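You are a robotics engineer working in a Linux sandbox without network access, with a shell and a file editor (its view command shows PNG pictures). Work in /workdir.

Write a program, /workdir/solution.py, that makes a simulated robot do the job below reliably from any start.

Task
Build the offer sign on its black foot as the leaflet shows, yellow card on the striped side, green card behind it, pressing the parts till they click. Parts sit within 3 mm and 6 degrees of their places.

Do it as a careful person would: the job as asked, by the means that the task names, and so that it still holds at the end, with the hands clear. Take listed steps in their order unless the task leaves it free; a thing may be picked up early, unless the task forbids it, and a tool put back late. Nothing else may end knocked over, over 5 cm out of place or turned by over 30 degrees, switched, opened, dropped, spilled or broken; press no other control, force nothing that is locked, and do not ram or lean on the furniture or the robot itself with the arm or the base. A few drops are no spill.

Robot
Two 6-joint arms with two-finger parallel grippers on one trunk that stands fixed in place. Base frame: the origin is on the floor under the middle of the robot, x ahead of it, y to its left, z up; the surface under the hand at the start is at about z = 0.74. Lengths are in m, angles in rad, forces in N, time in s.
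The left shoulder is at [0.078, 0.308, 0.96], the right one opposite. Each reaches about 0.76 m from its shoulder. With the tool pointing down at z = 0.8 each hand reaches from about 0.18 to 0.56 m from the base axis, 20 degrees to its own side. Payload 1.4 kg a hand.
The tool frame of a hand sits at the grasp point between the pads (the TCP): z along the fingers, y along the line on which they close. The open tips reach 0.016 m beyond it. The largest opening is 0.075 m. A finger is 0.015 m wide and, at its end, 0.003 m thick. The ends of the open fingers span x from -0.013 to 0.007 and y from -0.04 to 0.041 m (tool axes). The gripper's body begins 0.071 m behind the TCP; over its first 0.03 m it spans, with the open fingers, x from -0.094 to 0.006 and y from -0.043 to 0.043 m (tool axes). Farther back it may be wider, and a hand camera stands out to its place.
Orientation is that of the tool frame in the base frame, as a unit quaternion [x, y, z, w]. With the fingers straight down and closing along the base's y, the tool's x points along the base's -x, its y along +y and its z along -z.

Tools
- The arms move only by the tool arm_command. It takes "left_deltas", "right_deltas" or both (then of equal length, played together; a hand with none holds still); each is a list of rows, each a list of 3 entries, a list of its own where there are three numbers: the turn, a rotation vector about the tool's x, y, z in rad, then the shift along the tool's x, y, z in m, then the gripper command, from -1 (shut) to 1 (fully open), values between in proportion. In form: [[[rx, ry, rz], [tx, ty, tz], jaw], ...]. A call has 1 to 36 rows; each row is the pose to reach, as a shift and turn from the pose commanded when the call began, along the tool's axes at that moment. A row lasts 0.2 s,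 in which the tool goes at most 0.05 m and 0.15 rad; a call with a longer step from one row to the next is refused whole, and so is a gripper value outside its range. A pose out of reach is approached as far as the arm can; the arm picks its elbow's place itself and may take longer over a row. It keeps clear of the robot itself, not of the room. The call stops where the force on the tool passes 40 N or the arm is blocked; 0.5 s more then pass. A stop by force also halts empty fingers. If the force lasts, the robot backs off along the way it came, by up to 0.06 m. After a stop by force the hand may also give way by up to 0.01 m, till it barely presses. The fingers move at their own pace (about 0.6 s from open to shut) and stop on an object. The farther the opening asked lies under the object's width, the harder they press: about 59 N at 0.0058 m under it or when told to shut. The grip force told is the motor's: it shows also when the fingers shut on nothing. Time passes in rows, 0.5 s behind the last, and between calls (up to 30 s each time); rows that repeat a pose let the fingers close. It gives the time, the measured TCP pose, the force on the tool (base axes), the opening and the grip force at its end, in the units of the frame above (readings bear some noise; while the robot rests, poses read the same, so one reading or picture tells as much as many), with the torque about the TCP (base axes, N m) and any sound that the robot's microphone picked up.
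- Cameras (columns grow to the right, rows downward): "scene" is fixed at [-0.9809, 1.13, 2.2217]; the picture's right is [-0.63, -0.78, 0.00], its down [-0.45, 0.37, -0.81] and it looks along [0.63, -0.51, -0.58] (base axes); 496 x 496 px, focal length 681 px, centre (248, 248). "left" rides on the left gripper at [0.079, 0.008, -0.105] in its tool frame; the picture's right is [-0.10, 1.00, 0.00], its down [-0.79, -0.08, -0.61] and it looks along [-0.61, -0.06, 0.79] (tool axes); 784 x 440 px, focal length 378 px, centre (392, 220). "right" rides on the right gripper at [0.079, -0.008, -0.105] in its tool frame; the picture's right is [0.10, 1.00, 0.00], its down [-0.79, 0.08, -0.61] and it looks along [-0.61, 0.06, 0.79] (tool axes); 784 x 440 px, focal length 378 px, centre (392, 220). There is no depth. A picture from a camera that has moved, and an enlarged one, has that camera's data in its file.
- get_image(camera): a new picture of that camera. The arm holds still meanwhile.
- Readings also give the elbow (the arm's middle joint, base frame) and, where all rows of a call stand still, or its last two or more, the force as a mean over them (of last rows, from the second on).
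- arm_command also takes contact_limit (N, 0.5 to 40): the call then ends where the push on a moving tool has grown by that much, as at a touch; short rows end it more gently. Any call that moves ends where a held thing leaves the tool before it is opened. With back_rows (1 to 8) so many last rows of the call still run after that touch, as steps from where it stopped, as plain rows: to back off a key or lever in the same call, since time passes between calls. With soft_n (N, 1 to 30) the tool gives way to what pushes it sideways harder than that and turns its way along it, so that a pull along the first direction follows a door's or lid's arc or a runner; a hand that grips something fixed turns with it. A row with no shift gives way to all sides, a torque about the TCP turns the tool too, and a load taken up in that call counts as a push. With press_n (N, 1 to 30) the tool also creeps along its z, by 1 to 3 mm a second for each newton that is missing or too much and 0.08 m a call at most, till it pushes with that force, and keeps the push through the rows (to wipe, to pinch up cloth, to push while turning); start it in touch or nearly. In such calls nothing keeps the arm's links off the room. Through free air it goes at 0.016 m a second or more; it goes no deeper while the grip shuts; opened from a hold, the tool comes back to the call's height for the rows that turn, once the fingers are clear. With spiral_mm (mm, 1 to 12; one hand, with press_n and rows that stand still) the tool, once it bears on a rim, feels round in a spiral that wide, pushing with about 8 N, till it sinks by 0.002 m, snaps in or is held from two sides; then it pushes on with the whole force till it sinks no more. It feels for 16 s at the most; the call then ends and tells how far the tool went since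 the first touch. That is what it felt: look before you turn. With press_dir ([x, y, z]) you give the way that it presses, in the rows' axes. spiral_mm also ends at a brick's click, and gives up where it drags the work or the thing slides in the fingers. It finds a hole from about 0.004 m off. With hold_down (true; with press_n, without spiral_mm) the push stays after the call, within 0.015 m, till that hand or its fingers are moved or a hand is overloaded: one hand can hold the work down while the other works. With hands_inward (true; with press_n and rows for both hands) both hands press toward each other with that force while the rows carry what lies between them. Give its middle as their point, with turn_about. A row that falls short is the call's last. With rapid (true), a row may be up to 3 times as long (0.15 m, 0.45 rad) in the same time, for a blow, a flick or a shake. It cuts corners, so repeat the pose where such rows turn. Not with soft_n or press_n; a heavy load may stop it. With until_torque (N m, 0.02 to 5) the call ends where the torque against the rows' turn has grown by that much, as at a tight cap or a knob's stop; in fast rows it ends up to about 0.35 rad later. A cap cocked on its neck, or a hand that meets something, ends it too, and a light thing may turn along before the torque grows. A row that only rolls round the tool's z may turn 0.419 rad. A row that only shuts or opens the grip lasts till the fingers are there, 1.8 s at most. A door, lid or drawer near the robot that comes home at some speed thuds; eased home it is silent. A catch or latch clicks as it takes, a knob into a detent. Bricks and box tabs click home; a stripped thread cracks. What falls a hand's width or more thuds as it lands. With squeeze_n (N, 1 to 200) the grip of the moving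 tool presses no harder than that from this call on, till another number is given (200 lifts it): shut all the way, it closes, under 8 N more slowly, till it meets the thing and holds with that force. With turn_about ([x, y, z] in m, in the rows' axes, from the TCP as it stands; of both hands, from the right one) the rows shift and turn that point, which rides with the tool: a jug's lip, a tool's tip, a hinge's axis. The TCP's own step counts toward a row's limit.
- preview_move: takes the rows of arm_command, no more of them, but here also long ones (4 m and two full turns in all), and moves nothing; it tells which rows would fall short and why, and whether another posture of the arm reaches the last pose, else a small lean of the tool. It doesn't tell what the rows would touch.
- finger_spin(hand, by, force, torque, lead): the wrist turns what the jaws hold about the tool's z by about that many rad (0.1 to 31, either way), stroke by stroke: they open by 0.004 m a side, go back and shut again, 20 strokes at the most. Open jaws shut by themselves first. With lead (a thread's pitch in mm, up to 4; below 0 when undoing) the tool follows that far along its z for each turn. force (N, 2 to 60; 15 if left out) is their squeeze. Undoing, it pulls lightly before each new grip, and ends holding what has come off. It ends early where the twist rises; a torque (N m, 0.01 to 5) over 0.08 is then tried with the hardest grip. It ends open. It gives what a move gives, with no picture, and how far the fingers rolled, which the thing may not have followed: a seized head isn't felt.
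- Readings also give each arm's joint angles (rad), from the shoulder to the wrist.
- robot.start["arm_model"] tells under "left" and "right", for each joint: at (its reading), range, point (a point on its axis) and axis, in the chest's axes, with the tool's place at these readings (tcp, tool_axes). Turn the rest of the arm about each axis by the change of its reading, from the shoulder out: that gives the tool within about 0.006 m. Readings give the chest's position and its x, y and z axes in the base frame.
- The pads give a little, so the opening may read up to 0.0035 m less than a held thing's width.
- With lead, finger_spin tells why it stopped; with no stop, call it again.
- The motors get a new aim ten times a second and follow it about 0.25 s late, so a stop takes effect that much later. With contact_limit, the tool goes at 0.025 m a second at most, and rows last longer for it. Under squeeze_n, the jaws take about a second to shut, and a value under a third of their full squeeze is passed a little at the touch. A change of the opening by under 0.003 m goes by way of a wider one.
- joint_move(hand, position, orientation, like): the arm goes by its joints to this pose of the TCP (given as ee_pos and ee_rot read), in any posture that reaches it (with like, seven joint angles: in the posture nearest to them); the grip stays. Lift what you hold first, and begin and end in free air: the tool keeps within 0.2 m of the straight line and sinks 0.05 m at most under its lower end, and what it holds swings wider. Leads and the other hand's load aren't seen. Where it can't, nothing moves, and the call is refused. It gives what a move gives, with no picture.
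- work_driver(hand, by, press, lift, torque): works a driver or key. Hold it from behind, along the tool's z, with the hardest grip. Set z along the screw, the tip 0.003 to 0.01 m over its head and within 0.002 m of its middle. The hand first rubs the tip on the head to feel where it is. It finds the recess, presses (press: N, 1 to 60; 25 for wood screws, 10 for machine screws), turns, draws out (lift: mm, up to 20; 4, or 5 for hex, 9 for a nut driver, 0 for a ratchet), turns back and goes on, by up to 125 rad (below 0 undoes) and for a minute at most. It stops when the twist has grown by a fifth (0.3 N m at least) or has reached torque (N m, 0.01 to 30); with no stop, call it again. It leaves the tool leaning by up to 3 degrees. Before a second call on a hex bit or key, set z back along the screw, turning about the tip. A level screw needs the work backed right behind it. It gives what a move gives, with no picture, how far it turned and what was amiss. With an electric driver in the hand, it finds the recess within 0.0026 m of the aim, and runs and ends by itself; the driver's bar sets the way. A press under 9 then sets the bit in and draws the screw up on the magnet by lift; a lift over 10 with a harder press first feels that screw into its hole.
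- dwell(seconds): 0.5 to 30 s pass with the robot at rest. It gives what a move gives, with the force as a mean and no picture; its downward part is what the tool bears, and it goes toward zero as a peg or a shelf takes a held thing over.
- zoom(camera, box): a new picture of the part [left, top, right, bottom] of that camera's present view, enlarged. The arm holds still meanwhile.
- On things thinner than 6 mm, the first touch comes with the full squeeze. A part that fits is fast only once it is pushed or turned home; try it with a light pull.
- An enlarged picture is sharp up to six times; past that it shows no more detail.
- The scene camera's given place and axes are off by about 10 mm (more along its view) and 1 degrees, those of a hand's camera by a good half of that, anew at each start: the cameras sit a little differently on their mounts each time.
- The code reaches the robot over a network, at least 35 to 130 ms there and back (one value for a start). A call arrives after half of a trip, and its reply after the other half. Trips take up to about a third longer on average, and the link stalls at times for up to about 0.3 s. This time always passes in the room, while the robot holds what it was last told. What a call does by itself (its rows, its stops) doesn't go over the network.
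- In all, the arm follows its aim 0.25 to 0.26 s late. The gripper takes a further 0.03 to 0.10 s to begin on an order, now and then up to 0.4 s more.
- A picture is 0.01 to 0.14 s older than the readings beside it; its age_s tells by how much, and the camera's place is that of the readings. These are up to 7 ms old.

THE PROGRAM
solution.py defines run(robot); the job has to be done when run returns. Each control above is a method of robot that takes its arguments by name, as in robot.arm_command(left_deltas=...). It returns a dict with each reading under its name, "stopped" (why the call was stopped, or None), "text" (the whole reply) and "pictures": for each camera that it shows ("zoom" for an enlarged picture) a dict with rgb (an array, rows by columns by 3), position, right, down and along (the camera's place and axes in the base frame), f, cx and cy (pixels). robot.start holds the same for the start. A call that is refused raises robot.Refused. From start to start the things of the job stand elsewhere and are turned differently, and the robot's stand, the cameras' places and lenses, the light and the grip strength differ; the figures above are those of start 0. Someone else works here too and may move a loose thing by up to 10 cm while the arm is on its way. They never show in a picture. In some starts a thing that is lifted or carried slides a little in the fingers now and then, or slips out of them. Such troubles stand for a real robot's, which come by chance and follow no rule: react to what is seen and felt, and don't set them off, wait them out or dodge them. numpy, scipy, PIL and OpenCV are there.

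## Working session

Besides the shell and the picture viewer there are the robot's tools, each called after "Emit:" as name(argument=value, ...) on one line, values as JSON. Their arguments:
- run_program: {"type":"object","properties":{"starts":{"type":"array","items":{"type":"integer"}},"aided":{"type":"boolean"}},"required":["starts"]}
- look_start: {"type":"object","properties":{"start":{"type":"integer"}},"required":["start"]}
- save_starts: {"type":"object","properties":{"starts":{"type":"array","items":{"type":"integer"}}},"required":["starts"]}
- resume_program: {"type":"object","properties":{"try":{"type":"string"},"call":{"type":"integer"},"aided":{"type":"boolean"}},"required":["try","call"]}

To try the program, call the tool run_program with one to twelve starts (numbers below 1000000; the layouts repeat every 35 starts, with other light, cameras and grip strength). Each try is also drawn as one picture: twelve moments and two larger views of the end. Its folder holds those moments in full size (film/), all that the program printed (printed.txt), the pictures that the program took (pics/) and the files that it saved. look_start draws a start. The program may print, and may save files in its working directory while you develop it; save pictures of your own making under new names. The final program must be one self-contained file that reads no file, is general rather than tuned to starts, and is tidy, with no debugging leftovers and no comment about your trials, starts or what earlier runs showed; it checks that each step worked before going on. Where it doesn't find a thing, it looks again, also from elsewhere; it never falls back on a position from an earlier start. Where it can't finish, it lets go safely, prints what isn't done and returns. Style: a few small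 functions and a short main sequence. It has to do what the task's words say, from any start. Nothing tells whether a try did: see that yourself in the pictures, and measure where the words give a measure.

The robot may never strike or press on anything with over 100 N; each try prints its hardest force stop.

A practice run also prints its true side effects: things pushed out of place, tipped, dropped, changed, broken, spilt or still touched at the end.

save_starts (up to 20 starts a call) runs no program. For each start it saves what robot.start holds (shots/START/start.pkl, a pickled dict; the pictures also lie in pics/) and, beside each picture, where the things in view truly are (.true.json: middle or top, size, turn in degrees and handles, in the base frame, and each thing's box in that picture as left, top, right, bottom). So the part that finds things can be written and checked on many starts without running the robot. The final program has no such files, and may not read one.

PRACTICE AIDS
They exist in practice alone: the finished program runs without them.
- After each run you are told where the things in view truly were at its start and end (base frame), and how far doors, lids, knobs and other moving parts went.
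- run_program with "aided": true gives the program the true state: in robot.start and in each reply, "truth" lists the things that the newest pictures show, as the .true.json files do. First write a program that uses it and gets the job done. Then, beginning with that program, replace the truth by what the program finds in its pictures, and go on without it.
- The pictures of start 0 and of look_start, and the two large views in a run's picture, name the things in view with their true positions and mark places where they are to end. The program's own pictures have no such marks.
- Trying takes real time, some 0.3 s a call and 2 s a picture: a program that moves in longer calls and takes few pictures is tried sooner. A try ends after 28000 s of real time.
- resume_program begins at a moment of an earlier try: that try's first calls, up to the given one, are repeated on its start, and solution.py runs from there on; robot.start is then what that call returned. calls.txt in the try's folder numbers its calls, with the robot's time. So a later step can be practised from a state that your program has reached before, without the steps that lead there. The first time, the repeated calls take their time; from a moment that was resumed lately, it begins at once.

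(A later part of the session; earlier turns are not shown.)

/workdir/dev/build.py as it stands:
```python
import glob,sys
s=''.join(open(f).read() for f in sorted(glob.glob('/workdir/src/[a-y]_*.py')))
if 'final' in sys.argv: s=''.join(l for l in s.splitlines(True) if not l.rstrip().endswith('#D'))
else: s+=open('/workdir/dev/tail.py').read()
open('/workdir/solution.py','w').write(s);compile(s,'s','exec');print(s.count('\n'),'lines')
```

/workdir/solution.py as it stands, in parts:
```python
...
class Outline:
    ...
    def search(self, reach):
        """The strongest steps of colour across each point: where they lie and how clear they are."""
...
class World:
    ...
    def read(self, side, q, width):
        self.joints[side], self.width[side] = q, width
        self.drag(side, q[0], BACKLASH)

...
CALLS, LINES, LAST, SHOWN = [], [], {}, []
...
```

```bash
cd /workdir; cat src/d_see.py; cat src/g_find.py
```

```text
# ---------------------------------------------------------------- edges in pictures

GAMMA = 1.9
FIT_FLOOR = spread(0.1, 0.1, 0.1, 0.12, 0.12, 0.12)


def camera_pose(data):
    T = pose(data['position'])
    T[:3, :3] = Rotation.from_matrix(np.array([data['right'], data['down'], data['along']]).T).as_matrix()
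    return T


class Picture:
    def __init__(self, side, data):
        self.side, self.f, self.middle = side, data['f'], np.array([data['cx'], data['cy']]) - 0.5
        self.rgb = cv2.GaussianBlur(np.asarray(data['rgb'], np.float32) ** GAMMA, (0, 0), 0.9) ** (1 / GAMMA)
        self.size = np.array(self.rgb.shape[1::-1])
        self.grains = {}

    def pixels(self, points):
        return points[..., :2] / np.maximum(points[..., 2:], 1e-3) * self.f + self.middle

    def rays(self, pixels):
        xy = (np.asarray(pixels, float) - self.middle) / self.f
        return np.concatenate([xy, np.ones(xy.shape[:-1] + (1,))], -1)

    def inside(self, pixels, border=0):
        return ((pixels > border) & (pixels < self.size - 1 - border)).all(-1)

    def colours(self, pixels):
        pixels = pixels.astype(np.float32)
        return cv2.remap(self.rgb, pixels[..., 0], pixels[..., 1], cv2.INTER_LINEAR, borderMode=cv2.BORDER_REPLICATE)

    def grain(self, shrink):
        """Per pixel of the shrunk picture, the doubled direction of its edge, as long as the edge is clear."""
        if shrink not in self.grains:
            small = cv2.resize(self.rgb, None, fx=1 / shrink, fy=1 / shrink, interpolation=cv2.INTER_AREA)
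            dx, dy = (cv2.Sobel(small, -1, *d) / 4 / np.sqrt(small.mean(2, keepdims=True) + 15) for d in ((1, 0), (0, 1)))
            xx, yy, xy = (dx * dx).sum(2), (dy * dy).sum(2), (dx * dy).sum(2)
            self.grains[shrink] = cv2.GaussianBlur(np.dstack([xx - yy, 2 * xy]) / (xx + yy + 1.0)[..., None], (0, 0), 0.8)
        return self.grains[shrink]

    def shifts(self, pixels, normals, reach, shrink):
        """The shifts, up to reach, that lay these edge points best on the picture's edges, with their scores."""
        grain, r = self.grain(shrink), int(np.ceil(reach / shrink))
        at = np.round((pixels + 0.5) / shrink - 0.5).astype(int).clip(0, np.array(grain.shape[1::-1]) - 1)
        low, high = at.min(0), at.max(0) + 1
        pattern = np.zeros((high[1] - low[1], high[0] - low[0], 2), np.float32)
        np.add.at(pattern, tuple((at - low).T[::-1]), np.c_[normals[:, 0] ** 2 - normals[:, 1] ** 2, 2 * normals.prod(1)] / len(at))
        field = np.pad(grain, ((r, r), (r, r), (0, 0)))[low[1]:high[1] + 2 * r, low[0]:high[0] + 2 * r]
        score = cv2.matchTemplate(np.ascontiguousarray(field), pattern, cv2.TM_CCORR)
        y, x = np.nonzero(score == cv2.dilate(score, np.ones((3, 3))))
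        return [(np.array([x[k] - r, y[k] - r]) * float(shrink), score[y[k], x[k]]) for k in np.argsort(-score[y, x])[:4]]


class Outline:
    """The edge points of a shape that a picture should show. T and the things that may hide it are in the camera's frame."""

    def __init__(self, picture, shape, T, others, spacing=5.0):
        self.picture = picture
        eye, seen = inv(T)[:3, 3], apply(T, shape.points)
        sight = unit(eye - shape.points)
        face1, face2 = np.sum(shape.n1 * sight, 1), np.sum(shape.n2 * sight, 1)
        rim, sharp = np.minimum(face1, face2) < 0, np.sum(shape.n1 * shape.n2, 1) < 0.8
        at = picture.pixels(seen)
        stride = norm(picture.pixels(apply(T, shape.points + shape.along * shape.step)) - at)
        keep = (np.maximum(face1, face2) > 0) & (rim | shape.mark | (sharp & ~shape.smooth)) & (seen[:, 2] > 0.03)
        k = np.flatnonzero(keep)[np.diff(np.cumsum(stride[keep]) // spacing, prepend=0) > 0]
        k = k[~shape.hides(shape.points[k] + 0.4 * MM * sight[k], eye, -0.02 * MM)]
        whole = len(k)
        k = k[picture.inside(at[k], 4)]
        for bodies, grow in others:
            k = k[~hidden(seen[k], np.zeros(3), bodies, grow)]
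        self.count, self.share = len(k), len(k) / max(whole, 1)
        rim, mark, along, n1, n2, bevel = rim[k, None], shape.mark[k, None], shape.along[k], shape.n1[k], shape.n2[k], shape.bevel[k, None]
        corner = (n1 + n2) / (1.01 + np.sum(n1 * n2, 1, keepdims=True))
        lit = ((abs(n1) - abs(n2)) @ shape.light)[:, None]
        outward = np.where(rim, corner, np.where(mark, np.cross(along, n1), lit * (n2 - n1)))
        across = unit(np.cross(along, sight[k]))
        across *= np.where(np.sum(across * outward, 1, keepdims=True) < 0, -1, 1)
        self.tint = np.where(rim, shape.tint * ~shape.inner[k, None], (mark | (abs(lit) > 0.5)) * np.ones(3))
        self.points = shape.points[k] + bevel * (np.where(rim, across, unit(corner)) - corner)
        self.pixels = picture.pixels(apply(T, self.points))
        square = unit(picture.pixels(apply(T, self.points + along * 0.1 * MM)) - self.pixels)[:, ::-1] * (1, -1)
        self.normals = square * np.sign(np.sum(square * (picture.pixels(apply(T, self.points + across * 0.1 * MM)) - self.pixels), 1))[:, None]
        scale = picture.f / seen[k, 2]
        self.blur = np.hypot(0.5, scale * (0.12 * MM + (bevel * np.where(rim, 0.15, 0.7))[:, 0]))
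        self.worth = np.maximum(spacing, stride[k]) / scale / (12 * MM)

    def motion(self, T):
        """How the points move in the picture with a twist of the shape."""
        seen = apply(T, self.points)
        pull = np.concatenate([np.broadcast_to(np.eye(2), (len(seen), 2, 2)), -seen[:, :2, None] / seen[:, 2:, None]], 2)
        pull = pull * (self.picture.f / seen[:, 2:, None]) @ T[:3, :3]
        return np.concatenate([pull, np.cross(self.points[:, None], pull)], 2)

    def search(self, reach):
        """The strongest steps of colour across each point: where they lie and how clear they are."""
        offsets = np.arange(-reach - 2, reach + 3)
        line = self.pixels[:, None] + self.normals[:, None] * offsets[:, None]
        sideways = (self.normals[:, ::-1] * (1, -1))[:, None]
        profile = sum(self.picture.colours(line + sideways * s) for s in (-2, 0, 2)) / 3
        linear = profile ** GAMMA
        slope = norm(linear[:, 2:] - linear[:, :-2])
        contrast = norm(profile[:, 2:] - profile[:, :-2]) / np.sqrt(profile[:, 1:-1].mean(2) + 15)
        tinted = np.einsum('nkc,nc->nk', np.log(profile + 10), self.tint)
        fitting = np.where(tinted[:, :-4] - tinted[:, 4:] < -0.01, 0.15, 1.0)
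        low, mid, high = slope[:, :-2], slope[:, 1:-1], slope[:, 2:]
        peaks = contrast[:, 1:-1] * ((mid >= low) & (mid > high) & self.picture.inside(line[:, 2:-2], 1))
        best = np.argsort(-peaks * fitting, axis=1)[:, :5]
        low, mid, high, peaks, fitting = (np.take_along_axis(v, best, 1) for v in (low, mid, high, peaks, fitting))
        self.steps = offsets[2:-2][best] + np.clip(0.5 * (low - high) / np.minimum(low - 2 * mid + high, -1e-6), -0.5, 0.5)
        self.clear = fitting * peaks ** 2 / (peaks ** 2 + 0.7 ** 2) * (peaks > 0.25)
        self.clear *= np.minimum(1, 0.15 + peaks / ((peaks * fitting).max(1, keepdims=True) + 1e-6)) ** 0.5

    def misfit(self, T, width):
        """For the shape at T: each point's miss in pixels, and how well an edge backs it."""
        miss = self.steps - np.sum((self.picture.pixels(apply(T, self.points)) - self.pixels) * self.normals, 1)[:, None]
        odds = self.clear * np.exp(-0.5 * miss ** 2 / (width ** 2 + self.blur ** 2)[:, None])
        total = odds.sum(1)
        return (odds * miss).sum(1) / (total + 1e-9), total / (total + 0.25)


class Fit:
    """A shape's pose in a picture, refined from a guess. expected and doubt are its pose and covariance beforehand."""

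    def __init__(self, picture, shape, others, expected, doubt, guess, widths):
        self.T, prior = guess, np.linalg.inv(doubt)
        self.quality = self.score = self.share = self.surprise = 0.0
        for width in widths:
            outline = self.outline = Outline(picture, shape, self.T, others, 4.0 + width)
            if outline.count < 12:
                return
            outline.search(int(3 * width + 5))
            pull = np.einsum('nk,nkj->nj', outline.normals, outline.motion(self.T))
            for _ in range(4):
                miss, backing = outline.misfit(self.T, width)
                weight = backing * outline.worth / (outline.blur ** 2 + 0.25 * (width - widths[-1]) ** 2)
                self.knowledge, off = pull.T @ (pull * weight[:, None]), to_twist(inv(expected) @ self.T)
                self.T = self.T @ from_twist(np.linalg.solve(self.knowledge + prior, pull.T @ (weight * miss) - prior @ off))
        self.quality, self.share, self.surprise = backing.mean(), outline.share, off @ prior @ off
        self.score = backing.sum() / (outline.count + 10) - 0.003 * self.surprise


def guesses(picture, outline, T, doubt, most=40):
    """Poses at which the outline lies well on the picture's edges, best first, with their scores and coarseness in pixels."""
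    root = np.linalg.cholesky(doubt)
    motion = outline.motion(T) @ root
    slide = motion.mean(0)
    back = slide.T @ np.linalg.inv(slide @ slide.T + 0.25 * np.eye(2))
    free = np.eye(6) - back @ slide
    _, sizes, modes = np.linalg.svd(np.einsum('nk,nkj->nj', outline.normals, motion @ free) / np.sqrt(outline.count), full_matrices=False)
    for shrink in (2, 3, 4, 6, 8):
        counts = np.minimum(np.round(2.5 * sizes[:3] / (1.3 * shrink)), 6).astype(int)
        if np.prod(2 * counts + 1) <= most:
            break
    reach, found = min(3.5 * norm(slide).max() + 3, 220), []
    for steps in itertools.product(*[np.arange(-n, n + 1) * 2.5 / (n + 0.5) for n in counts]):
        z = free @ (np.array(steps) @ modes[:3])
        pixels = picture.pixels(apply(T @ from_twist(root @ z), outline.points))
        for shift, score in picture.shifts(pixels, outline.normals, reach, shrink):
            found.append((score - 0.004 * np.sum((z + back @ shift) ** 2), root @ (z + back @ shift), pixels + shift))
    chosen = []
    for item in sorted(found, key=lambda item: -item[0]):
        if len(chosen) < 5 and all(np.mean(norm(item[2] - other[2])) > 2 * shrink for other in chosen):
            chosen.append(item)
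    return [(score, T @ from_twist(twist), shrink) for score, twist, _ in chosen]


def locate(picture, shape, T, doubt, others):
    """The best fit of a shape that is expected at T, or None where the picture would not show it.

    What rival fits of nearly the same merit dispute is left in doubt.
    """
    outline = Outline(picture, shape, T, others)
    if outline.count < 20:
        return None
    starts = [(T, 2)] + [(guess, shrink) for _, guess, shrink in guesses(picture, outline, T, doubt)]
    fits = [Fit(picture, shape, others, T, doubt, guess, (1.5 * shrink, 0.6 * shrink + 0.6, 1.0)) for guess, shrink in starts]
    first = max(fits, key=lambda fit: fit.score)
    best = Fit(picture, shape, others, T, doubt, first.T, (1.2, 0.8))
    if best.quality:
        rivals = [(np.exp((fit.score - first.score) / 0.02), to_twist(inv(first.T) @ fit.T)) for fit in fits if fit.score > first.score - 0.1]
        floor = np.diag(FIT_FLOOR ** 2) + sum(odds * np.outer(d, d) for odds, d in rivals) / sum(odds for odds, _ in rivals)
        prior, trust = np.linalg.inv(doubt), np.linalg.inv(np.eye(6) + best.knowledge @ floor)
        best.doubt = np.linalg.inv(prior + trust @ best.knowledge)
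        best.T = T @ from_twist(best.doubt @ trust @ (prior + best.knowledge) @ to_twist(inv(T) @ best.T))
    return best


# ---------------------------------------------------------------- finding things

# Bounds on log(red/green), log(green/blue) and log(green), all against the table's.
COLOURS = {'yellow': ((-0.3, 0.5, -0.4), (0.08, 9, 9)), 'white': ((-0.33, -0.4, 0.03), (-0.1, -0.13, 9)), 'red': ((0.5, -0.5, -9), (9, 0.2, 9)),
           'orange': ((0.22, 0.3, -9), (9, 9, 9)), 'green': ((-9, -0.02, -0.8), (-0.35, 9, 9)), 'black': ((-0.6, -0.7, -9), (-0.05, -0.1, -0.55)),
           'table': ((-0.12, -0.15, -0.8), (0.12, 0.2, 0.35))}
HUES = dict(zip(PARTS, ('black', 'white', 'red', 'black', 'green', 'yellow', 'white', 'orange')))
# By which patch a thing is spotted: its colour, its middle (mm) and its usual area as seen (square mm).
BEACONS = {'foot': ('yellow', (0, -32, 12), 450), 'arrow': ('red', (18, 0, 12), 1000), 'star': ('orange', (0, 0, 30), 1100),
           'block': ('green', (0, -58, 42), 1500), 'rail': ('white', (0, 0, 10), 2000), 'stem': ('white', (0, 0, 83), 200)}
# Where the hands look from: x, y to the hand's own side, z, yaw inward and tilt.
LOOKOUTS = ((0.27, 0.14, 1.04, 10, 12), (0.23, 0.15, 1.0, 12, -3), (0.31, 0.14, 1.09, 8, 24), (0.3, 0.33, 1.05, 30, 15),
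            (0.38, 0.13, 1.03, -5, 15), (0.3, 0.3, 1.03, -10, 8), (0.42, 0.28, 1.03, 50, 15), (0.25, 0.3, 1.0, 30, -3))
ON_TABLE = spread(1, 1, 0.3, 0.1, 0.1, 1)
STANDING = spread(12, 12, 0.3, 0.1, 0.1, 10)
FALLEN = spread(6, 6, 8, 6, 6, 6)


def colour_masks(picture):
    """Where the picture shows each colour; 'top' is the whole table top with all that covers it."""
    level = np.log(picture.rgb + 4)
    hue = np.dstack([level[..., 0] - level[..., 1], level[..., 1] - level[..., 2], level[..., 1]])
    brown = hue[((hue[..., :2] > (0.06, 0.1)) & (hue[..., :2] < (0.45, 0.6))).all(2) & (hue[..., 2] > 3.5)]
    if len(brown) > 500:
        hue -= np.median(brown[brown[:, 2] > np.percentile(brown[:, 2], 75) - 0.35], 0)
    masks, square = {name: ((hue > low) & (hue < high)).all(2) for name, (low, high) in COLOURS.items()}, np.ones((3, 3))
    bare = cv2.erode(masks['table'].astype(np.uint8), square, iterations=4)
    if bare.any():
        cv2.fillConvexPoly(bare, cv2.convexHull(cv2.findNonZero(bare)), 1)
    return masks | {'top': cv2.dilate(bare, square, iterations=12) > 0}


def patches(rig, picture, masks, name):
    """Where patches of the thing's colour and size lie over the table, likeliest first."""
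    colour, middle, usual = BEACONS[name]
    camera, known = rig.world.where(picture.side + ' camera'), placed(rig.world.scene(name))
    mask = cv2.morphologyEx(masks[colour].astype(np.uint8), cv2.MORPH_CLOSE, np.ones((3, 3)))
    _, _, stats, centres = cv2.connectedComponentsWithStats(mask)
    found = []
    for count, ray in zip(stats[1:, 4], picture.rays(centres[1:]) @ camera[:3, :3].T):
        depth = (TABLE + middle[2] * MM - camera[2, 3]) / min(ray[2], -0.01)
        place, odd = camera[:3, 3] + depth * ray, abs(np.log(count * (depth / picture.f / MM) ** 2 / usual))
        x, y = picture.pixels(apply(inv(camera), np.r_[place[:2], TABLE])).clip(0, picture.size - 1).astype(int)
        if odd < 1.7 and masks['top'][y, x] and 0.14 < place[0] < 0.8 and abs(place[1]) < 0.5 and not hidden(place[None], camera[:3, 3], known, 1 * MM)[0]:
            found.append((odd, place))
    return [place for _, place in sorted(found, key=lambda item: item[0])[:30]]


def ground_points(camera, picture, pixels, height=0.0):
    """Where the rays through these pixels come down to this height over the table."""
    rays = picture.rays(pixels) @ camera[:3, :3].T
    return camera[:3, 3] + rays * (TABLE + height - camera[2, 3]) / np.minimum(rays[..., 2:], -0.01)


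def strays(rig, picture, masks, name, near):
    """The pixels of the largest patches of the part's colour near that place that belong to no known thing."""
    world, square = rig.world, np.ones((3, 3))
    camera = world.where(picture.side + ' camera')
    y, x = np.nonzero(masks['top'] & masks[HUES[name]])
    points = ground_points(camera, picture, np.c_[x, y])
    known = placed(world.scene('block', *['foot'] * (name != 'frame'))) + world.arm(picture.side)[:3] + world.arm(OTHER[picture.side]) + rig.room[2:]
    known += [(STRIPE, T) for thing, T in world.scene().items() if thing == 'foot']
    keep = norm(points[:, :2] - near[:2]) < 0.35
    keep[keep] = ~hidden(points[keep], camera[:3, 3], known, 3 * MM)
    mask = np.zeros(masks['top'].shape, np.uint8)
    mask[y[keep], x[keep]] = 1
    mask = cv2.morphologyEx(mask, cv2.MORPH_OPEN, square[:2, :2])
    count, labels = cv2.connectedComponents(cv2.dilate(mask, square, iterations=3))
    found = [np.argwhere((labels == k) & (mask > 0))[:, ::-1] for k in range(1, count)]
    return sorted([patch for patch in found if len(patch) > 80], key=lambda patch: norm(ground_points(camera, picture, patch.mean(0))[:2] - near[:2]) - 0.003 * len(patch) ** 0.5)[:3]


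def lying_poses(rig, picture, masks, name, patch):
    """Poses, found by a random search, in which the part would rest on something and cover the patch but no bare table."""
    shape, random, camera = SHAPES[name], np.random.default_rng(0), rig.world.where(picture.side + ' camera')
    dots = np.vstack([shape.corners[ConvexHull(shape.corners).vertices], random.choice(shape.dots, 50)]) - shape.centre
    ways = np.array([(np.cos(a), np.sin(a)) for a in np.arange(24) * 15 * DEG]).T
    extents = random.choice(patch, 60) @ ways
    inland = cv2.distanceTransform(cv2.erode(masks['table'].astype(np.uint8), np.ones((2, 2))), cv2.DIST_L2, 3)
    outside = np.ones(inland.shape, np.uint8)
    outside[patch[:, 1], patch[:, 0]] = 0
    offshore, coloured = cv2.distanceTransform(outside, cv2.DIST_L2, 3), dots[:, 2] + shape.centre[2] < (CARD_BAND * MM if name in CARDS else 1)
    props = placed({thing: T for thing, T in rig.world.scene().items() if thing in ('foot', 'block')})

    def judge(guesses):
        turned = dots @ Rotation.from_quat(guesses[:, :4]).as_matrix().transpose(0, 2, 1)
        lift = guesses[:, 6].clip(0, 0.025)
        height = lift - turned[..., 2].min(1)
        middles = ground_points(camera, picture, guesses[:, 4:6], height[:, None])
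        points = turned + middles[:, None]
        afloat = np.min([lift] + [prop.distance(apply(inv(T), points.reshape(-1, 3))).reshape(len(lift), -1).min(1) for prop, T in props], 0)
        at = picture.pixels(apply(inv(camera), points)).clip(0, picture.size - 1)
        x, y = np.round(at).astype(int).transpose(2, 0, 1)
        spilt = inland[y, x].clip(0, 15).mean(1) + offshore[y, x][:, coloured].clip(0, 8).mean(1)
        left_out = (extents - (at @ ways).max(1)[:, None]).max(2)
        return spilt + 2 * left_out.clip(0, 15).mean(1) + 4 * height + 100 * abs(afloat), middles
    guesses = np.c_[unit(random.normal(size=(1500, 4))), random.normal(patch.mean(0), 10, (1500, 2)), random.normal(0, 0.015, 1500)]
    costs = judge(guesses)[0]
    for step in np.geomspace(1, 0.08, 70):
        trials = guesses + step * random.normal(size=guesses.shape) * (0.12, 0.12, 0.12, 0.12, 8, 8, 0.005)
        trial_costs = judge(trials)[0]
        guesses, costs = np.where((trial_costs < costs)[:, None], trials, guesses), np.minimum(costs, trial_costs)
        best = np.argsort(costs)[:max(150, int(0.95 * len(costs)))]
        guesses, costs = guesses[best], costs[best]
    poses = []
    for guess, middle in zip(guesses, judge(guesses)[1]):
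        T = pose(middle, Rotation.from_quat(guess[:4]).as_rotvec()) @ pose(-shape.centre)
        if len(poses) < 40 and all(gap(T @ turn, other)[1] > 8 * DEG for other in poses for turn in PARTS[name].turns):
            poses.append(T)
    return poses


def likely_poses(rig, picture, masks, name):
    """Groups of poses at which to look for the thing, each with its slack."""
    world, last, groups = rig.world, rig.last_seen.get(name), []
    if name in BEACONS:
        yaws = np.arange(0, 360 / (len(PARTS[name].turns) if name in PARTS else 1), 15) * DEG
        groups += [([yawed(yaw, place) @ pose(-np.array(BEACONS[name][1]) * MM) for yaw in yaws], STANDING) for place in patches(rig, picture, masks, name)]
    if name not in STEPS and last is not None:
        steps = np.arange(-2, 3)
        groups.append(([pose((0.045 * x, 0.045 * y, 0)) @ last @ yawed(15 * DEG * turn) for x, y, turn in itertools.product(steps, steps, steps)], STANDING))
    if has_fallen(rig, name):
        groups += [(lying_poses(rig, picture, masks, name, patch), FALLEN) for patch in strays(rig, picture, masks, name, last[:3, 3])]
        homes = [(PARTS[name].mate, PARTS[name].seat)] + [('block', pose(place)) for thing, (place, _) in ON_BLOCK.items() if thing == name]
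        groups += [([world.where(base) @ local], FALLEN / 2) for base, local in homes if base in world.scene()]
    return groups


def has_hue(wide, masks, name, fit):
    """Whether the wide picture shows the thing's colour along the inside of this fit's outline; the stem's sides mirror the table."""
    outline = fit.outline
    x, y = np.round(wide.pixels(outline.picture.rays(outline.pixels)) - 2 * outline.normals).astype(int).clip(0, wide.size - 1).T
    log('    hue', name, round(fit.quality, 2), round(fit.share, 2), name in HUES and round(masks[HUES[name]][y, x].mean(), 2))  #D
    return name not in HUES or masks[HUES[name]][y, x].mean() > (0.02 if name == 'stem' else 0.15)


def arrow_upside_down(fit):
    """The arrow's shape is the same either way up, but only its front bears a label."""
    facing = unit(inv(fit.T)[:3, 3])[1]
    x, z = np.mgrid[22:42, 8:15]
    green = fit.outline.picture.colours(fit.outline.picture.pixels(apply(fit.T, np.dstack([x, 0 * x, z]) * MM)))[..., 1]
    log('  label', round(facing, 2), round(np.log(green + 10).std(), 2), round(fit.share, 2))  #D
    return fit.share > 0.9 and abs(facing) > 0.3 and (np.log(green + 10).std() > 0.2) == (facing > 0)


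def recognise(rig, picture, name, starts, slack, fitting):
    """The fitting fit of the thing near any of these poses that most edges speak for, and the pose that it began from."""
    world, camera, ranked, fits = rig.world, picture.side + ' camera', [], []
    screens = rig.screens(picture.side, name)
    for T in starts:
        world.put(name, None, T, slack)
        seen, doubt, _ = world.between(camera, name)
        outline = Outline(picture, SHAPES[name], seen, screens)
        if outline.count > 20 and outline.share > 0.5:
            ranked.append((guesses(picture, outline, seen, doubt, most=3)[0][0], T))
    for _, T in sorted(ranked, key=lambda item: -item[0])[:5 if slack is STANDING else 12]:
        world.put(name, None, T, slack)
        fits.append((rig.fit(picture, name), T))
    world.forget(name)
    return max([(fit, T) for fit, T in fits if fit and fit.share > 0.6 and fitting(fit)], key=lambda item: (item[0].score - 0.4) * item[0].outline.count, default=(None, None))


def corners(world, names, margin=0.008):
    points = np.vstack([apply(world.where(name), SHAPES[name].corners) for name in names])
    return np.vstack([points + margin * UP, points - margin * UP])


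def has_fallen(rig, name):
    return name in STEPS and name in rig.last_seen


def belied(rig, side, name):
    """For the stem and for fallen parts, which are easily mistaken: whether that hand's camera sees that the part is not there."""
    fits = rig.absorb([rig.shoot(side, corners(rig.world, [name]))], name) if name == 'stem' or has_fallen(rig, name) else []
    return any(fit.share > 0.5 and fit.quality < 0.35 for fit in fits)


def spot(rig, picture, masks, name):
    """Tries the thing's likely poses in the picture, and the best of them again in enlarged ones."""
    world, side, shape, tried, checked = rig.world, picture.side, SHAPES[name], [], []
    fitting = functools.partial(has_hue, picture, masks, name)
    for starts, slack in likely_poses(rig, picture, masks, name):
        fit, T = recognise(rig, picture, name, starts, slack, fitting)
        log('  patch', name, len(starts), starts[0][:3, 3].round(3), fit and (round(fit.quality, 2), round(fit.share, 2)))  #D
        if fit and fit.quality > GOOD_FIT - 0.05:
            tried.append((fit.score, [start for start in starts if slack is FALLEN or gap(start, T)[0] < 0.08], slack, world.where(side + ' camera') @ fit.T))
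    for _, starts, slack, T in sorted(tried, key=lambda item: -item[0])[:3]:
        close = rig.shoot(side, apply(T, (shape.corners - shape.centre) * 1.3 + shape.centre))
        fit, _ = recognise(rig, close, name, starts + [T], slack, fitting)
        log('  close', name, len(starts), fit and (round(fit.quality, 2), round(fit.share, 2)))  #D
        if fit and fit.quality > GOOD_FIT + 0.06:
            checked.append((fit.quality + 0.03 * (slack is STANDING), fit, slack))
            if name not in rig.last_seen or fit.quality > 0.72 and name not in STEPS:
                break
    for _, fit, slack in sorted(checked, key=lambda item: -item[0]):
        T = world.where(side + ' camera') @ fit.T
        if slack is STANDING:
            T = yawed(np.arctan2(T[1, 0], T[0, 0]), (*T[:2, 3], TABLE))
        if name == 'arrow' and has_fallen(rig, name) and arrow_upside_down(fit):
            T = T @ pose(2 * shape.centre * UP, (np.pi, 0, 0))
        world.put(name, None, T, 2 * slack)
        if rig.measure([fit.outline.picture], name) and not belied(rig, OTHER[side], name):
            return
        log('NOTE belied', name, apply(T, shape.centre))  #D
        world.forget(name)


def find(rig, names):
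    """Looks from one lookout after the other, with each hand at least once, until these things are found."""
    world = rig.world
    for name in names:
        rig.lose(name)
    for x, y, z, yaw, tilt in LOOKOUTS:
        for side, s in (('right', -1), ('left', 1)):
            lookout = solve_arm(side, pointing((x, s * y, z), -s * yaw * DEG, tilt * DEG))
            if clearance(world.arm(side, lookout, OPEN), placed(world.scene()) + rig.obstacles()) < 0.015:
                continue
            if clearance(world.arm(side, lookout), world.arm(OTHER[side]), 0.05) < 0.04:
                rig.travel(OTHER[side], HOME[OTHER[side]])
            rig.travel(side, lookout)
            rig.grip(side, 0.0 if rig.held(side) else OPEN)
            picture = rig.shoot(side)
            masks = colour_masks(picture)
            rig.views.append((picture, masks['table'], world.joints[side]))
            for name in BEACONS:
                if name in world.scene() and (fit := rig.fit(picture, name)) and fit.share > 0.7:
                    rig.measure([picture], name)
            for name in names:
                if name in world.base and belied(rig, side, name):
                    log('NOTE belied later', name)  #D
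                    world.forget(name)
                if name not in world.base:
                    spot(rig, picture, masks, name)
        if len(rig.views) >= 4 and all(name in world.base for name in names):
            return
    raise Trouble('could not find the ' + ' and the '.join(name for name in names if name not in world.base))


def open_table(rig, points):
    """Which of these points were seen to be bare table, or lie behind a known thing."""
    world, bare = rig.world, np.zeros(len(points), bool)
    for picture, mask, q in rig.views:
        camera = world.true_links(picture.side, q)[-1] @ world.local[picture.side + ' camera']
        at = picture.pixels(apply(inv(camera), points))
        x, y = np.round(at).astype(int).clip(0, picture.size - 1).T
        bare |= picture.inside(at) & (mask[y, x] | hidden(points, camera[:3, 3], placed(world.scene()), 4 * MM))
    return bare
```

```bash
cd /workdir; cp dev/old/src_c12/i_job.py src/i_job.py; ls dev | head -80; ls runs | head -20; ls runs/001*/pics | head -30
```

```text
aimgap.py
armrect.py
armview.py
at.py
b0.pkl
b1.pkl
b2.py
base.py
build.py
bundle.py
card.sh
cardplan.py
cat.py
dims.py
drop.sh
ed.py
exp1.py
exp2.py
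exp3.py
exp4.py
exp5.py
exp6.py
exp7.py
fall.py
falls
falltest.py
fing.py
flip.py
flip2.py
fric.py
ft2.py
hue_off.py
kerr.py
kerr2.py
kin.py
label.py
last.py
layouts.png
layouts.py
lg.sh
lib.py
mk.sh
mkfall.py
models.py
mont.py
o.txt
old
pic.py
pics.py
pinchtest.py
plantest.py
pt.sh
rect.py
replay.py
resid.py
show.py
spot_off.py
stat.pkl
stat.py
state.py
stiff.py
sum.py
surv.py
t1.py
t10.py
t11.py
t2.py
t3.py
t4.py
t5.py
t6.py
t7.py
t8.py
t9.py
tail.py
tintcmp.py
v.png
v1.png
002_start1
004_start0
005_start0
006_start0
007_start0
008_start4
009_start16
009_start4
010_start0
011_start0
012_start0
013_start11
013_start23
013_start26
013_start33
013_start5
013_start6
014_start4
015_start4
016_start4ls: cannot access 'runs/001*/pics': No such file or directory
```

```bash
cd /workdir; ls runs/002_start1/pics | head -40; ls pics | head; ls runs/004_start0/pics | head -40; ls runs/061_start288/pics | head -12
```

```text
000_left.json
000_left.png
000_right.json
000_right.png
000_scene.json
000_scene.png
cardfails.png
cardfails2.png
000_left.json
000_left.png
000_right.json
000_right.png
000_scene.json
000_scene.png
002_right.json
002_right.png
004_right.json
004_right.png
005_zoom.json
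005_zoom.png
006_zoom.json
006_zoom.png
007_zoom.json
007_zoom.png
000_left.json
000_left.png
000_right.json
000_right.png
000_scene.json
000_scene.png
002_right.json
002_right.png
003_zoom.json
003_zoom.png
004_zoom.json
004_zoom.png
```

```bash
cd /workdir; python3 - <<'E'
from PIL import Image
fs=['runs/004_start0/pics/%s.png'%n for n in ('004_right','005_zoom','006_zoom','007_zoom')]
im=Image.new('RGB',(1568,880))
for k,f in enumerate(fs): im.paste(Image.open(f).rotate(180),(784*(k%2),440*(k//2)))
im.save('dev/v.png')
E
```

```text
(no output)
```

View /workdir/dev/v.png

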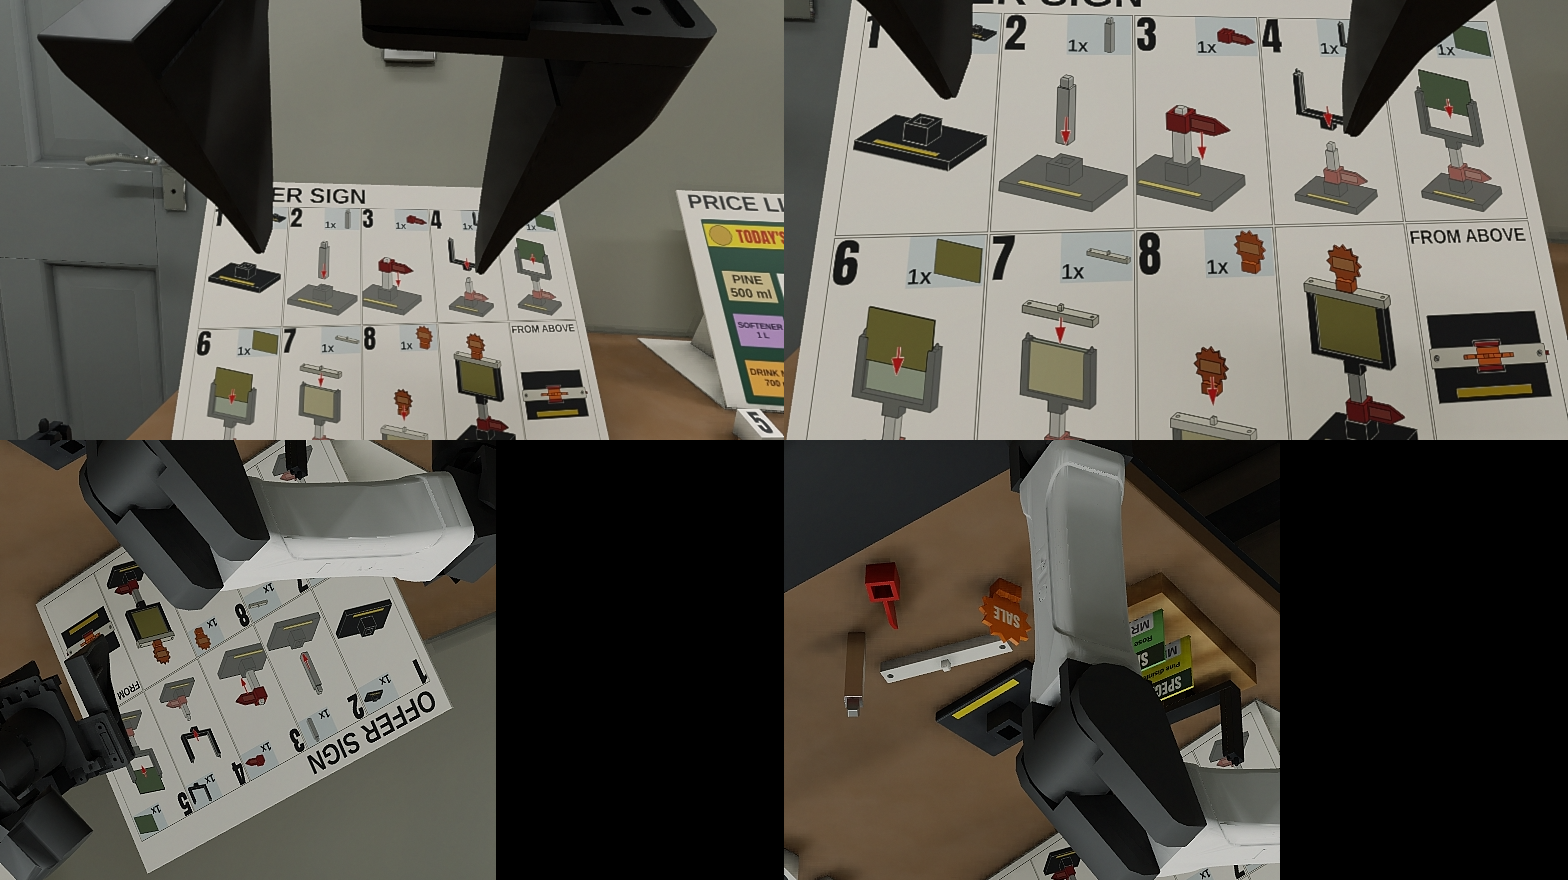

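```bash
cd /workdir; python3 dev/build.py final; cat > /tmp/lint.py <<'E'
import ast,re,collections,builtins
s=open('/workdir/solution.py').read();t=ast.parse(s)
loads=collections.Counter(n.id for n in ast.walk(t) if isinstance(n,ast.Name) and isinstance(n.ctx,ast.Load))
attrs=collections.Counter(n.attr for n in ast.walk(t) if isinstance(n,ast.Attribute) and isinstance(n.ctx,ast.Load))
top=set()
for n in t.body:
    if isinstance(n,(ast.FunctionDef,ast.ClassDef)): top.add(n.name)
    elif isinstance(n,ast.Assign): top|={m.id for x in n.targets for m in ast.walk(x) if isinstance(m,ast.Name)}
    elif isinstance(n,(ast.Import,ast.ImportFrom)): top|={(a.asname or a.name) for a in n.names}
print('unused top',[n for n in top if not loads[n]])
print('unused methods',[f.name for c in t.body if isinstance(c,ast.ClassDef) for f in c.body if isinstance(f,ast.FunctionDef) and not attrs[f.name] and not f.name.startswith('__')])
print('unused attrs',{n.attr for n in ast.walk(t) if isinstance(n,ast.Attribute) and isinstance(n.ctx,ast.Store) and not attrs[n.attr]})
fs=[f for f in ast.walk(t) if isinstance(f,ast.FunctionDef)]
for f in fs:
    st={n.id for n in ast.walk(f) if isinstance(n,ast.Name) and isinstance(n.ctx,ast.Store)}|{a.arg for a in f.args.args}
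    ld={n.id for n in ast.walk(f) if isinstance(n,ast.Name) and isinstance(n.ctx,ast.Load)}
    if st-ld-{'_','self'}: print('unused local',f.name,st-ld-{'_','self'})
allst={n.id for n in ast.walk(t) if isinstance(n,ast.Name) and isinstance(n.ctx,ast.Store)}|{a.arg for f in ast.walk(t) if isinstance(f,(ast.FunctionDef,ast.Lambda)) for a in f.args.args+([f.args.vararg] if f.args.vararg else [])}|{f.name for f in fs}|top|{h.name for h in ast.walk(t) if isinstance(h,ast.ExceptHandler)}
print('undefined',[n for n in loads if n not in allst and not hasattr(builtins,n)])
print(len(fs),'functions; longest',sorted([(f.end_lineno-f.lineno+1,f.name) for f in fs])[-8:])
L=s.split('\n');print('long lines',[(k+1,len(l)) for k,l in enumerate(L) if len(l)>150])
print([l for l in L if re.search(r'\blog\(|show\(|#D|open\(|pickle|LAST|trial\b|start \d',l) and 'np.log' not in l])
E
python3 /tmp/lint.py; grep -n '#' solution.py | cut -c1-170
```

```text
1967 lines
unused top ['run']
unused methods []
unused attrs set()
undefined []
180 functions; longest [(25, 'plan_meeting'), (25, 'spot'), (26, 'plan_watch'), (28, 'find'), (29, 'plan_foot'), (30, '__init__'), (33, 'find_path'), (38, 'lying_poses')]
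long lines [(307, 154), (316, 156), (374, 153), (380, 153), (384, 170), (388, 154), (397, 154), (864, 152), (959, 155), (985, 182), (1033, 156), (1036, 157), (1073, 175), (1098, 158), (1264, 156), (1367, 165), (1406, 170), (1427, 158), (1474, 153), (1476, 151), (1479, 153)]
["# Bounds on log(red/green), log(green/blue) and log(green), all against the table's."]
28:# ---------------------------------------------------------------- poses
100:# ---------------------------------------------------------------- arm kinematics
163:# ---------------------------------------------------------------- solid models
288:# ---------------------------------------------------------------- the parts, the robot and the room
401:# ---------------------------------------------------------------- edges in pictures
591:# ---------------------------------------------------------------- what is known
719:# ---------------------------------------------------------------- arms and cameras
916:# ---------------------------------------------------------------- finding things
918:# Bounds on log(red/green), log(green/blue) and log(green), all against the table's.
923:# By which patch a thing is spotted: its colour, its middle (mm) and its usual area as seen (square mm).
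926:# Where the hands look from: x, y to the hand's own side, z, yaw inward and tilt.
1159:# ---------------------------------------------------------------- planning
1164:# goal, turn: where the part can be set in this grip, if anywhere, and in which symmetric turn; axial: the hand comes along its fingers.
1511:# ---------------------------------------------------------------- looking
1556:# ---------------------------------------------------------------- taking and moving
1699:# ---------------------------------------------------------------- setting a part
1817:# ---------------------------------------------------------------- the job
```

View /workdir/runs/061_start277/film.png

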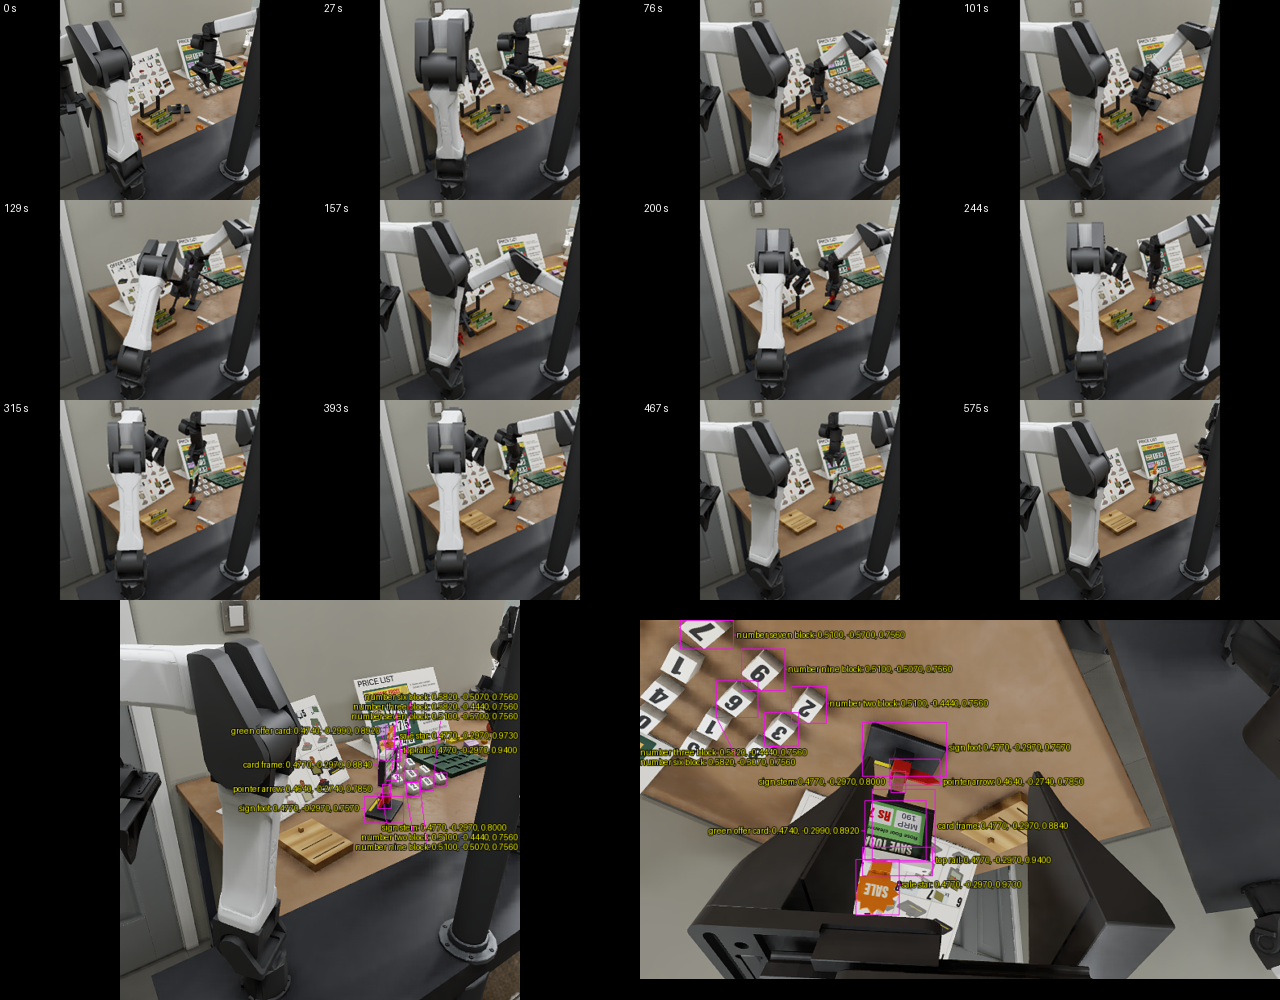

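```bash
cd /workdir; cp solution.py /tmp/before.py; awk 'length>140 && !/#D$/ {print FILENAME":"FNR": "$0}' src/*.py
```

```text
src/b_shape.py:63:         lines += [(rings[k, i - 1], rings[k + 1, i - 1], wall[i - 1][:3], wall[i][:3]) for k, wall in enumerate(walls) for i in range(count)]
src/c_parts.py:7:         solids += [[ring(z, 2.8, (9 - y) / 2, s * 50.5, k * (9 + y) / 2) for z, y in ((23.8, 5.4), (93.4, 5.4), (97.4, 7.8))] for k in (-1, 1)]
src/c_parts.py:20:     rings = [[(x, s * (off + y), z) for x, y in ((back, inner), (front, inner), (front, outer), (back, outer))] for z, front, back, inner, outer in rings]
src/c_parts.py:29:     'stem': Shape([[ring(0, 7.6, 7.6), ring(2.4, 8, 8), ring(75, 8, 8)], [ring(75, 5.5, 5.5), ring(85.7, 5.5, 5.5), ring(88, 4.4, 4.4)]], bevels=[0.4] * 2),
src/c_parts.py:87: CARD_PINCHES = [((0, 0, 7), 'y', 2, 0)] + mirrored(*[((45, 0, z), 'y', 2, z / 60) for z in (8, 36, 65)], *[((x, 0, 36.5), 'z', 73, 5) for x in (14, 38)])
src/c_parts.py:88: CARD_RIM = np.array([(s * x, 0, s * z) for x, z in ((0, 36.5), (24, 36.5), (-24, 36.5), (52, 0), (52, 22), (52, -22)) for s in (-1, 1)]) * MM
src/c_parts.py:93:     'arrow': Part([((0, 0, 20), 'y', 26, 0), ((0, 0, 26), 'y', 26, 3), ((28, 0, 20), 'y', 4, 4), ((0, 0, 20), 'x+y', 36, 5), ((0, 0, 20), 'x-y', 36, 5)],
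src/c_parts.py:97:                   [((0, 0, 8), 'x', 23.6, 1)] + mirrored(((53.6, 0, 45), 'x', 12, 0), ((53.6, 0, 80), 'x', 12, 1), ((54, 0, 45), 'y', 18, 0), ((33, 0, 20), 'z', 7.5, 1)),
src/c_parts.py:101:     'rail': Part([((0, 0, 18.2), 'y', 18, 0)] + mirrored(((42, 0, 19), 'y', 18, 9)), mirrored(((42, 0, 5.75), 'y', 18, 0), ((42, 0, 5.75), 'z', 11.5, 0)),
src/c_parts.py:110: ON_BLOCK = {'green card': ((0, -0.0585, 0.006), spread(1, 0.7, 0.5, 2.5, 0.5, 1)), 'yellow card': ((0, -0.0135, 0.006), spread(1, 0.7, 0.5, 2.5, 0.5, 1)),
src/d_see.py:85:         self.normals = square * np.sign(np.sum(square * (picture.pixels(apply(T, self.points + across * 0.1 * MM)) - self.pixels), 1))[:, None]
src/d_see.py:183:         rivals = [(np.exp((fit.score - first.score) / 0.02), to_twist(inv(first.T) @ fit.T)) for fit in fits if fit.score > first.score - 0.1]
src/e_world.py:6: ARM_DOUBT = np.r_[np.array([0.8, 0.8, 0.9, 3, 2.5, 3]) * DEG, PLAY, np.array([0.01, 0.05, 0.15, 0.25, 0.3, 0.01]) * DEG, 0.009, 0.006, 0.003]
src/f_rig.py:148:         at = np.array([(0, 0), lens.size]) if points is None else lens.pixels(apply(inv(self.world.where(side + ' camera')), points)).clip(0, lens.size)
src/f_rig.py:152:             data = self.listen(self.robot.zoom(camera=side, box=[round(v) for v in np.r_[middle - half, middle + half]]))['pictures']['zoom']
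src/g_find.py:4: COLOURS = {'yellow': ((-0.3, 0.5, -0.4), (0.08, 9, 9)), 'white': ((-0.33, -0.4, 0.03), (-0.1, -0.13, 9)), 'red': ((0.5, -0.5, -9), (9, 0.2, 9)),
src/g_find.py:5:            'orange': ((0.22, 0.3, -9), (9, 9, 9)), 'green': ((-9, -0.02, -0.8), (-0.35, 9, 9)), 'black': ((-0.6, -0.7, -9), (-0.05, -0.1, -0.55)),
src/g_find.py:44:         if odd < 1.7 and masks['top'][y, x] and 0.14 < place[0] < 0.8 and abs(place[1]) < 0.5 and not hidden(place[None], camera[:3, 3], known, 1 * MM)[0]:
src/g_find.py:61:     known = placed(world.scene('block', *['foot'] * (name != 'frame'))) + world.arm(picture.side)[:3] + world.arm(OTHER[picture.side]) + rig.room[2:]
src/g_find.py:70:     return sorted([patch for patch in found if len(patch) > 80], key=lambda patch: norm(ground_points(camera, picture, patch.mean(0))[:2] - near[:2]) - 0.003 * len(patch) ** 0.5)[:3]
src/g_find.py:82:     offshore, coloured = cv2.distanceTransform(outside, cv2.DIST_L2, 3), dots[:, 2] + shape.centre[2] < (CARD_BAND * MM if name in CARDS else 1)
src/g_find.py:91:         afloat = np.min([lift] + [prop.distance(apply(inv(T), points.reshape(-1, 3))).reshape(len(lift), -1).min(1) for prop, T in props], 0)
src/g_find.py:118:         groups += [([yawed(yaw, place) @ pose(-np.array(BEACONS[name][1]) * MM) for yaw in yaws], STANDING) for place in patches(rig, picture, masks, name)]
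src/g_find.py:121:         groups.append(([pose((0.045 * x, 0.045 * y, 0)) @ last @ yawed(15 * DEG * turn) for x, y, turn in itertools.product(steps, steps, steps)], STANDING))
src/g_find.py:160:     return max([(fit, T) for fit, T in fits if fit and fit.share > 0.6 and fitting(fit)], key=lambda item: (item[0].score - 0.4) * item[0].outline.count, default=(None, None))
src/g_find.py:186:             tried.append((fit.score, [start for start in starts if slack is FALLEN or gap(start, T)[0] < 0.08], slack, world.where(side + ' camera') @ fit.T))
src/h_plan.py:78:     return ((lean - 25 * DEG) / (35 * DEG)) ** 2 + 40 * tools[..., 2, 1] ** 2 + strain(world, side, tools) + strain(world, side, raised(tools, lift))
src/h_plan.py:88:     guarded = [world.arm(side, world.joints_for(side, raised(tool, z)), OPEN, as_read=True) for z in (0, 0.04) if drawn_back(tool, 0.1)[0, 3] < 0.33]
src/h_plan.py:107:     return {side: pick_costs(rig, scene, name, side, grips, grips.costs + posture_cost(rig.world, side, scene[name] @ grips.poses, 0.03)) for side in SIDES}
src/h_plan.py:212:     onward = [(grips.costs + posture_cost(rig.world, side, spots[:, None] @ grips.poses, 0.03) + place_costs(rig, name, side, seat).min(0)).min(1) for side in SIDES]
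src/h_plan.py:216:             best = min(best, (costs[k] + move.cost + 2 * plan_grasp(rig, scene | {name: spots[k]}, name, seat).cost, move), key=lambda item: item[0])
src/h_plan.py:241:             costs += crowding_cost(rig, side, raised(seat, part.short) @ taker.turn @ taker.grip, taker.width + 0.012, scene + placed({name: seat}))
src/h_plan.py:244:                 best = min(best, (costs[k] + meeting_cost(rig, places[k], (giver, taker), scene), places[k], taker), key=lambda item: item[0])
src/h_plan.py:252:         stances = [(grasp.side, world.joints_for(grasp.side, drawn_back(place @ grasp.grip, way)), min(OPEN, grasp.width + JAW_ROOM)) for grasp, way in zip(grasps, ways)]
src/h_plan.py:256:                     clearance(read[0][:4] + read[1][:4], rig.room[1:2]) - 0.005, clearance(second[2:], part), 10 * clearance(second[:2], part))
src/h_plan.py:273:         costs = grips.costs + np.where(bites, 400 * short, np.inf) + sum(strain(world, side, drawn_back(scene[name] @ grips.poses, way)) for way in (0, 0.03))
src/h_plan.py:321:             cost += 8 * np.exp(-clearance([(shape, pose(way) @ grounded)], others) / 0.02) - 8000 * squeeze + 30 * norm((T[:3, 3] + way)[:2] - (0.36, 0))
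src/h_plan.py:323:     for (cost, line), side, yaw, tilt in itertools.product(sorted(lines, key=lambda item: item[0])[:48], SIDES, range(-160, 180, 20), (0, 20, 35, 48)):
src/h_plan.py:326:             best = min(best, (cost + sum(crowding_cost(rig, side, tool, 0.0, others) for tool in stroke[::2]), (side, stroke)), key=lambda item: item[0])
src/i_job.py:272:     """Lowers the part lightly into the opening; where it lands on the rim, it looks from elsewhere and tries again, more and more widely."""
```

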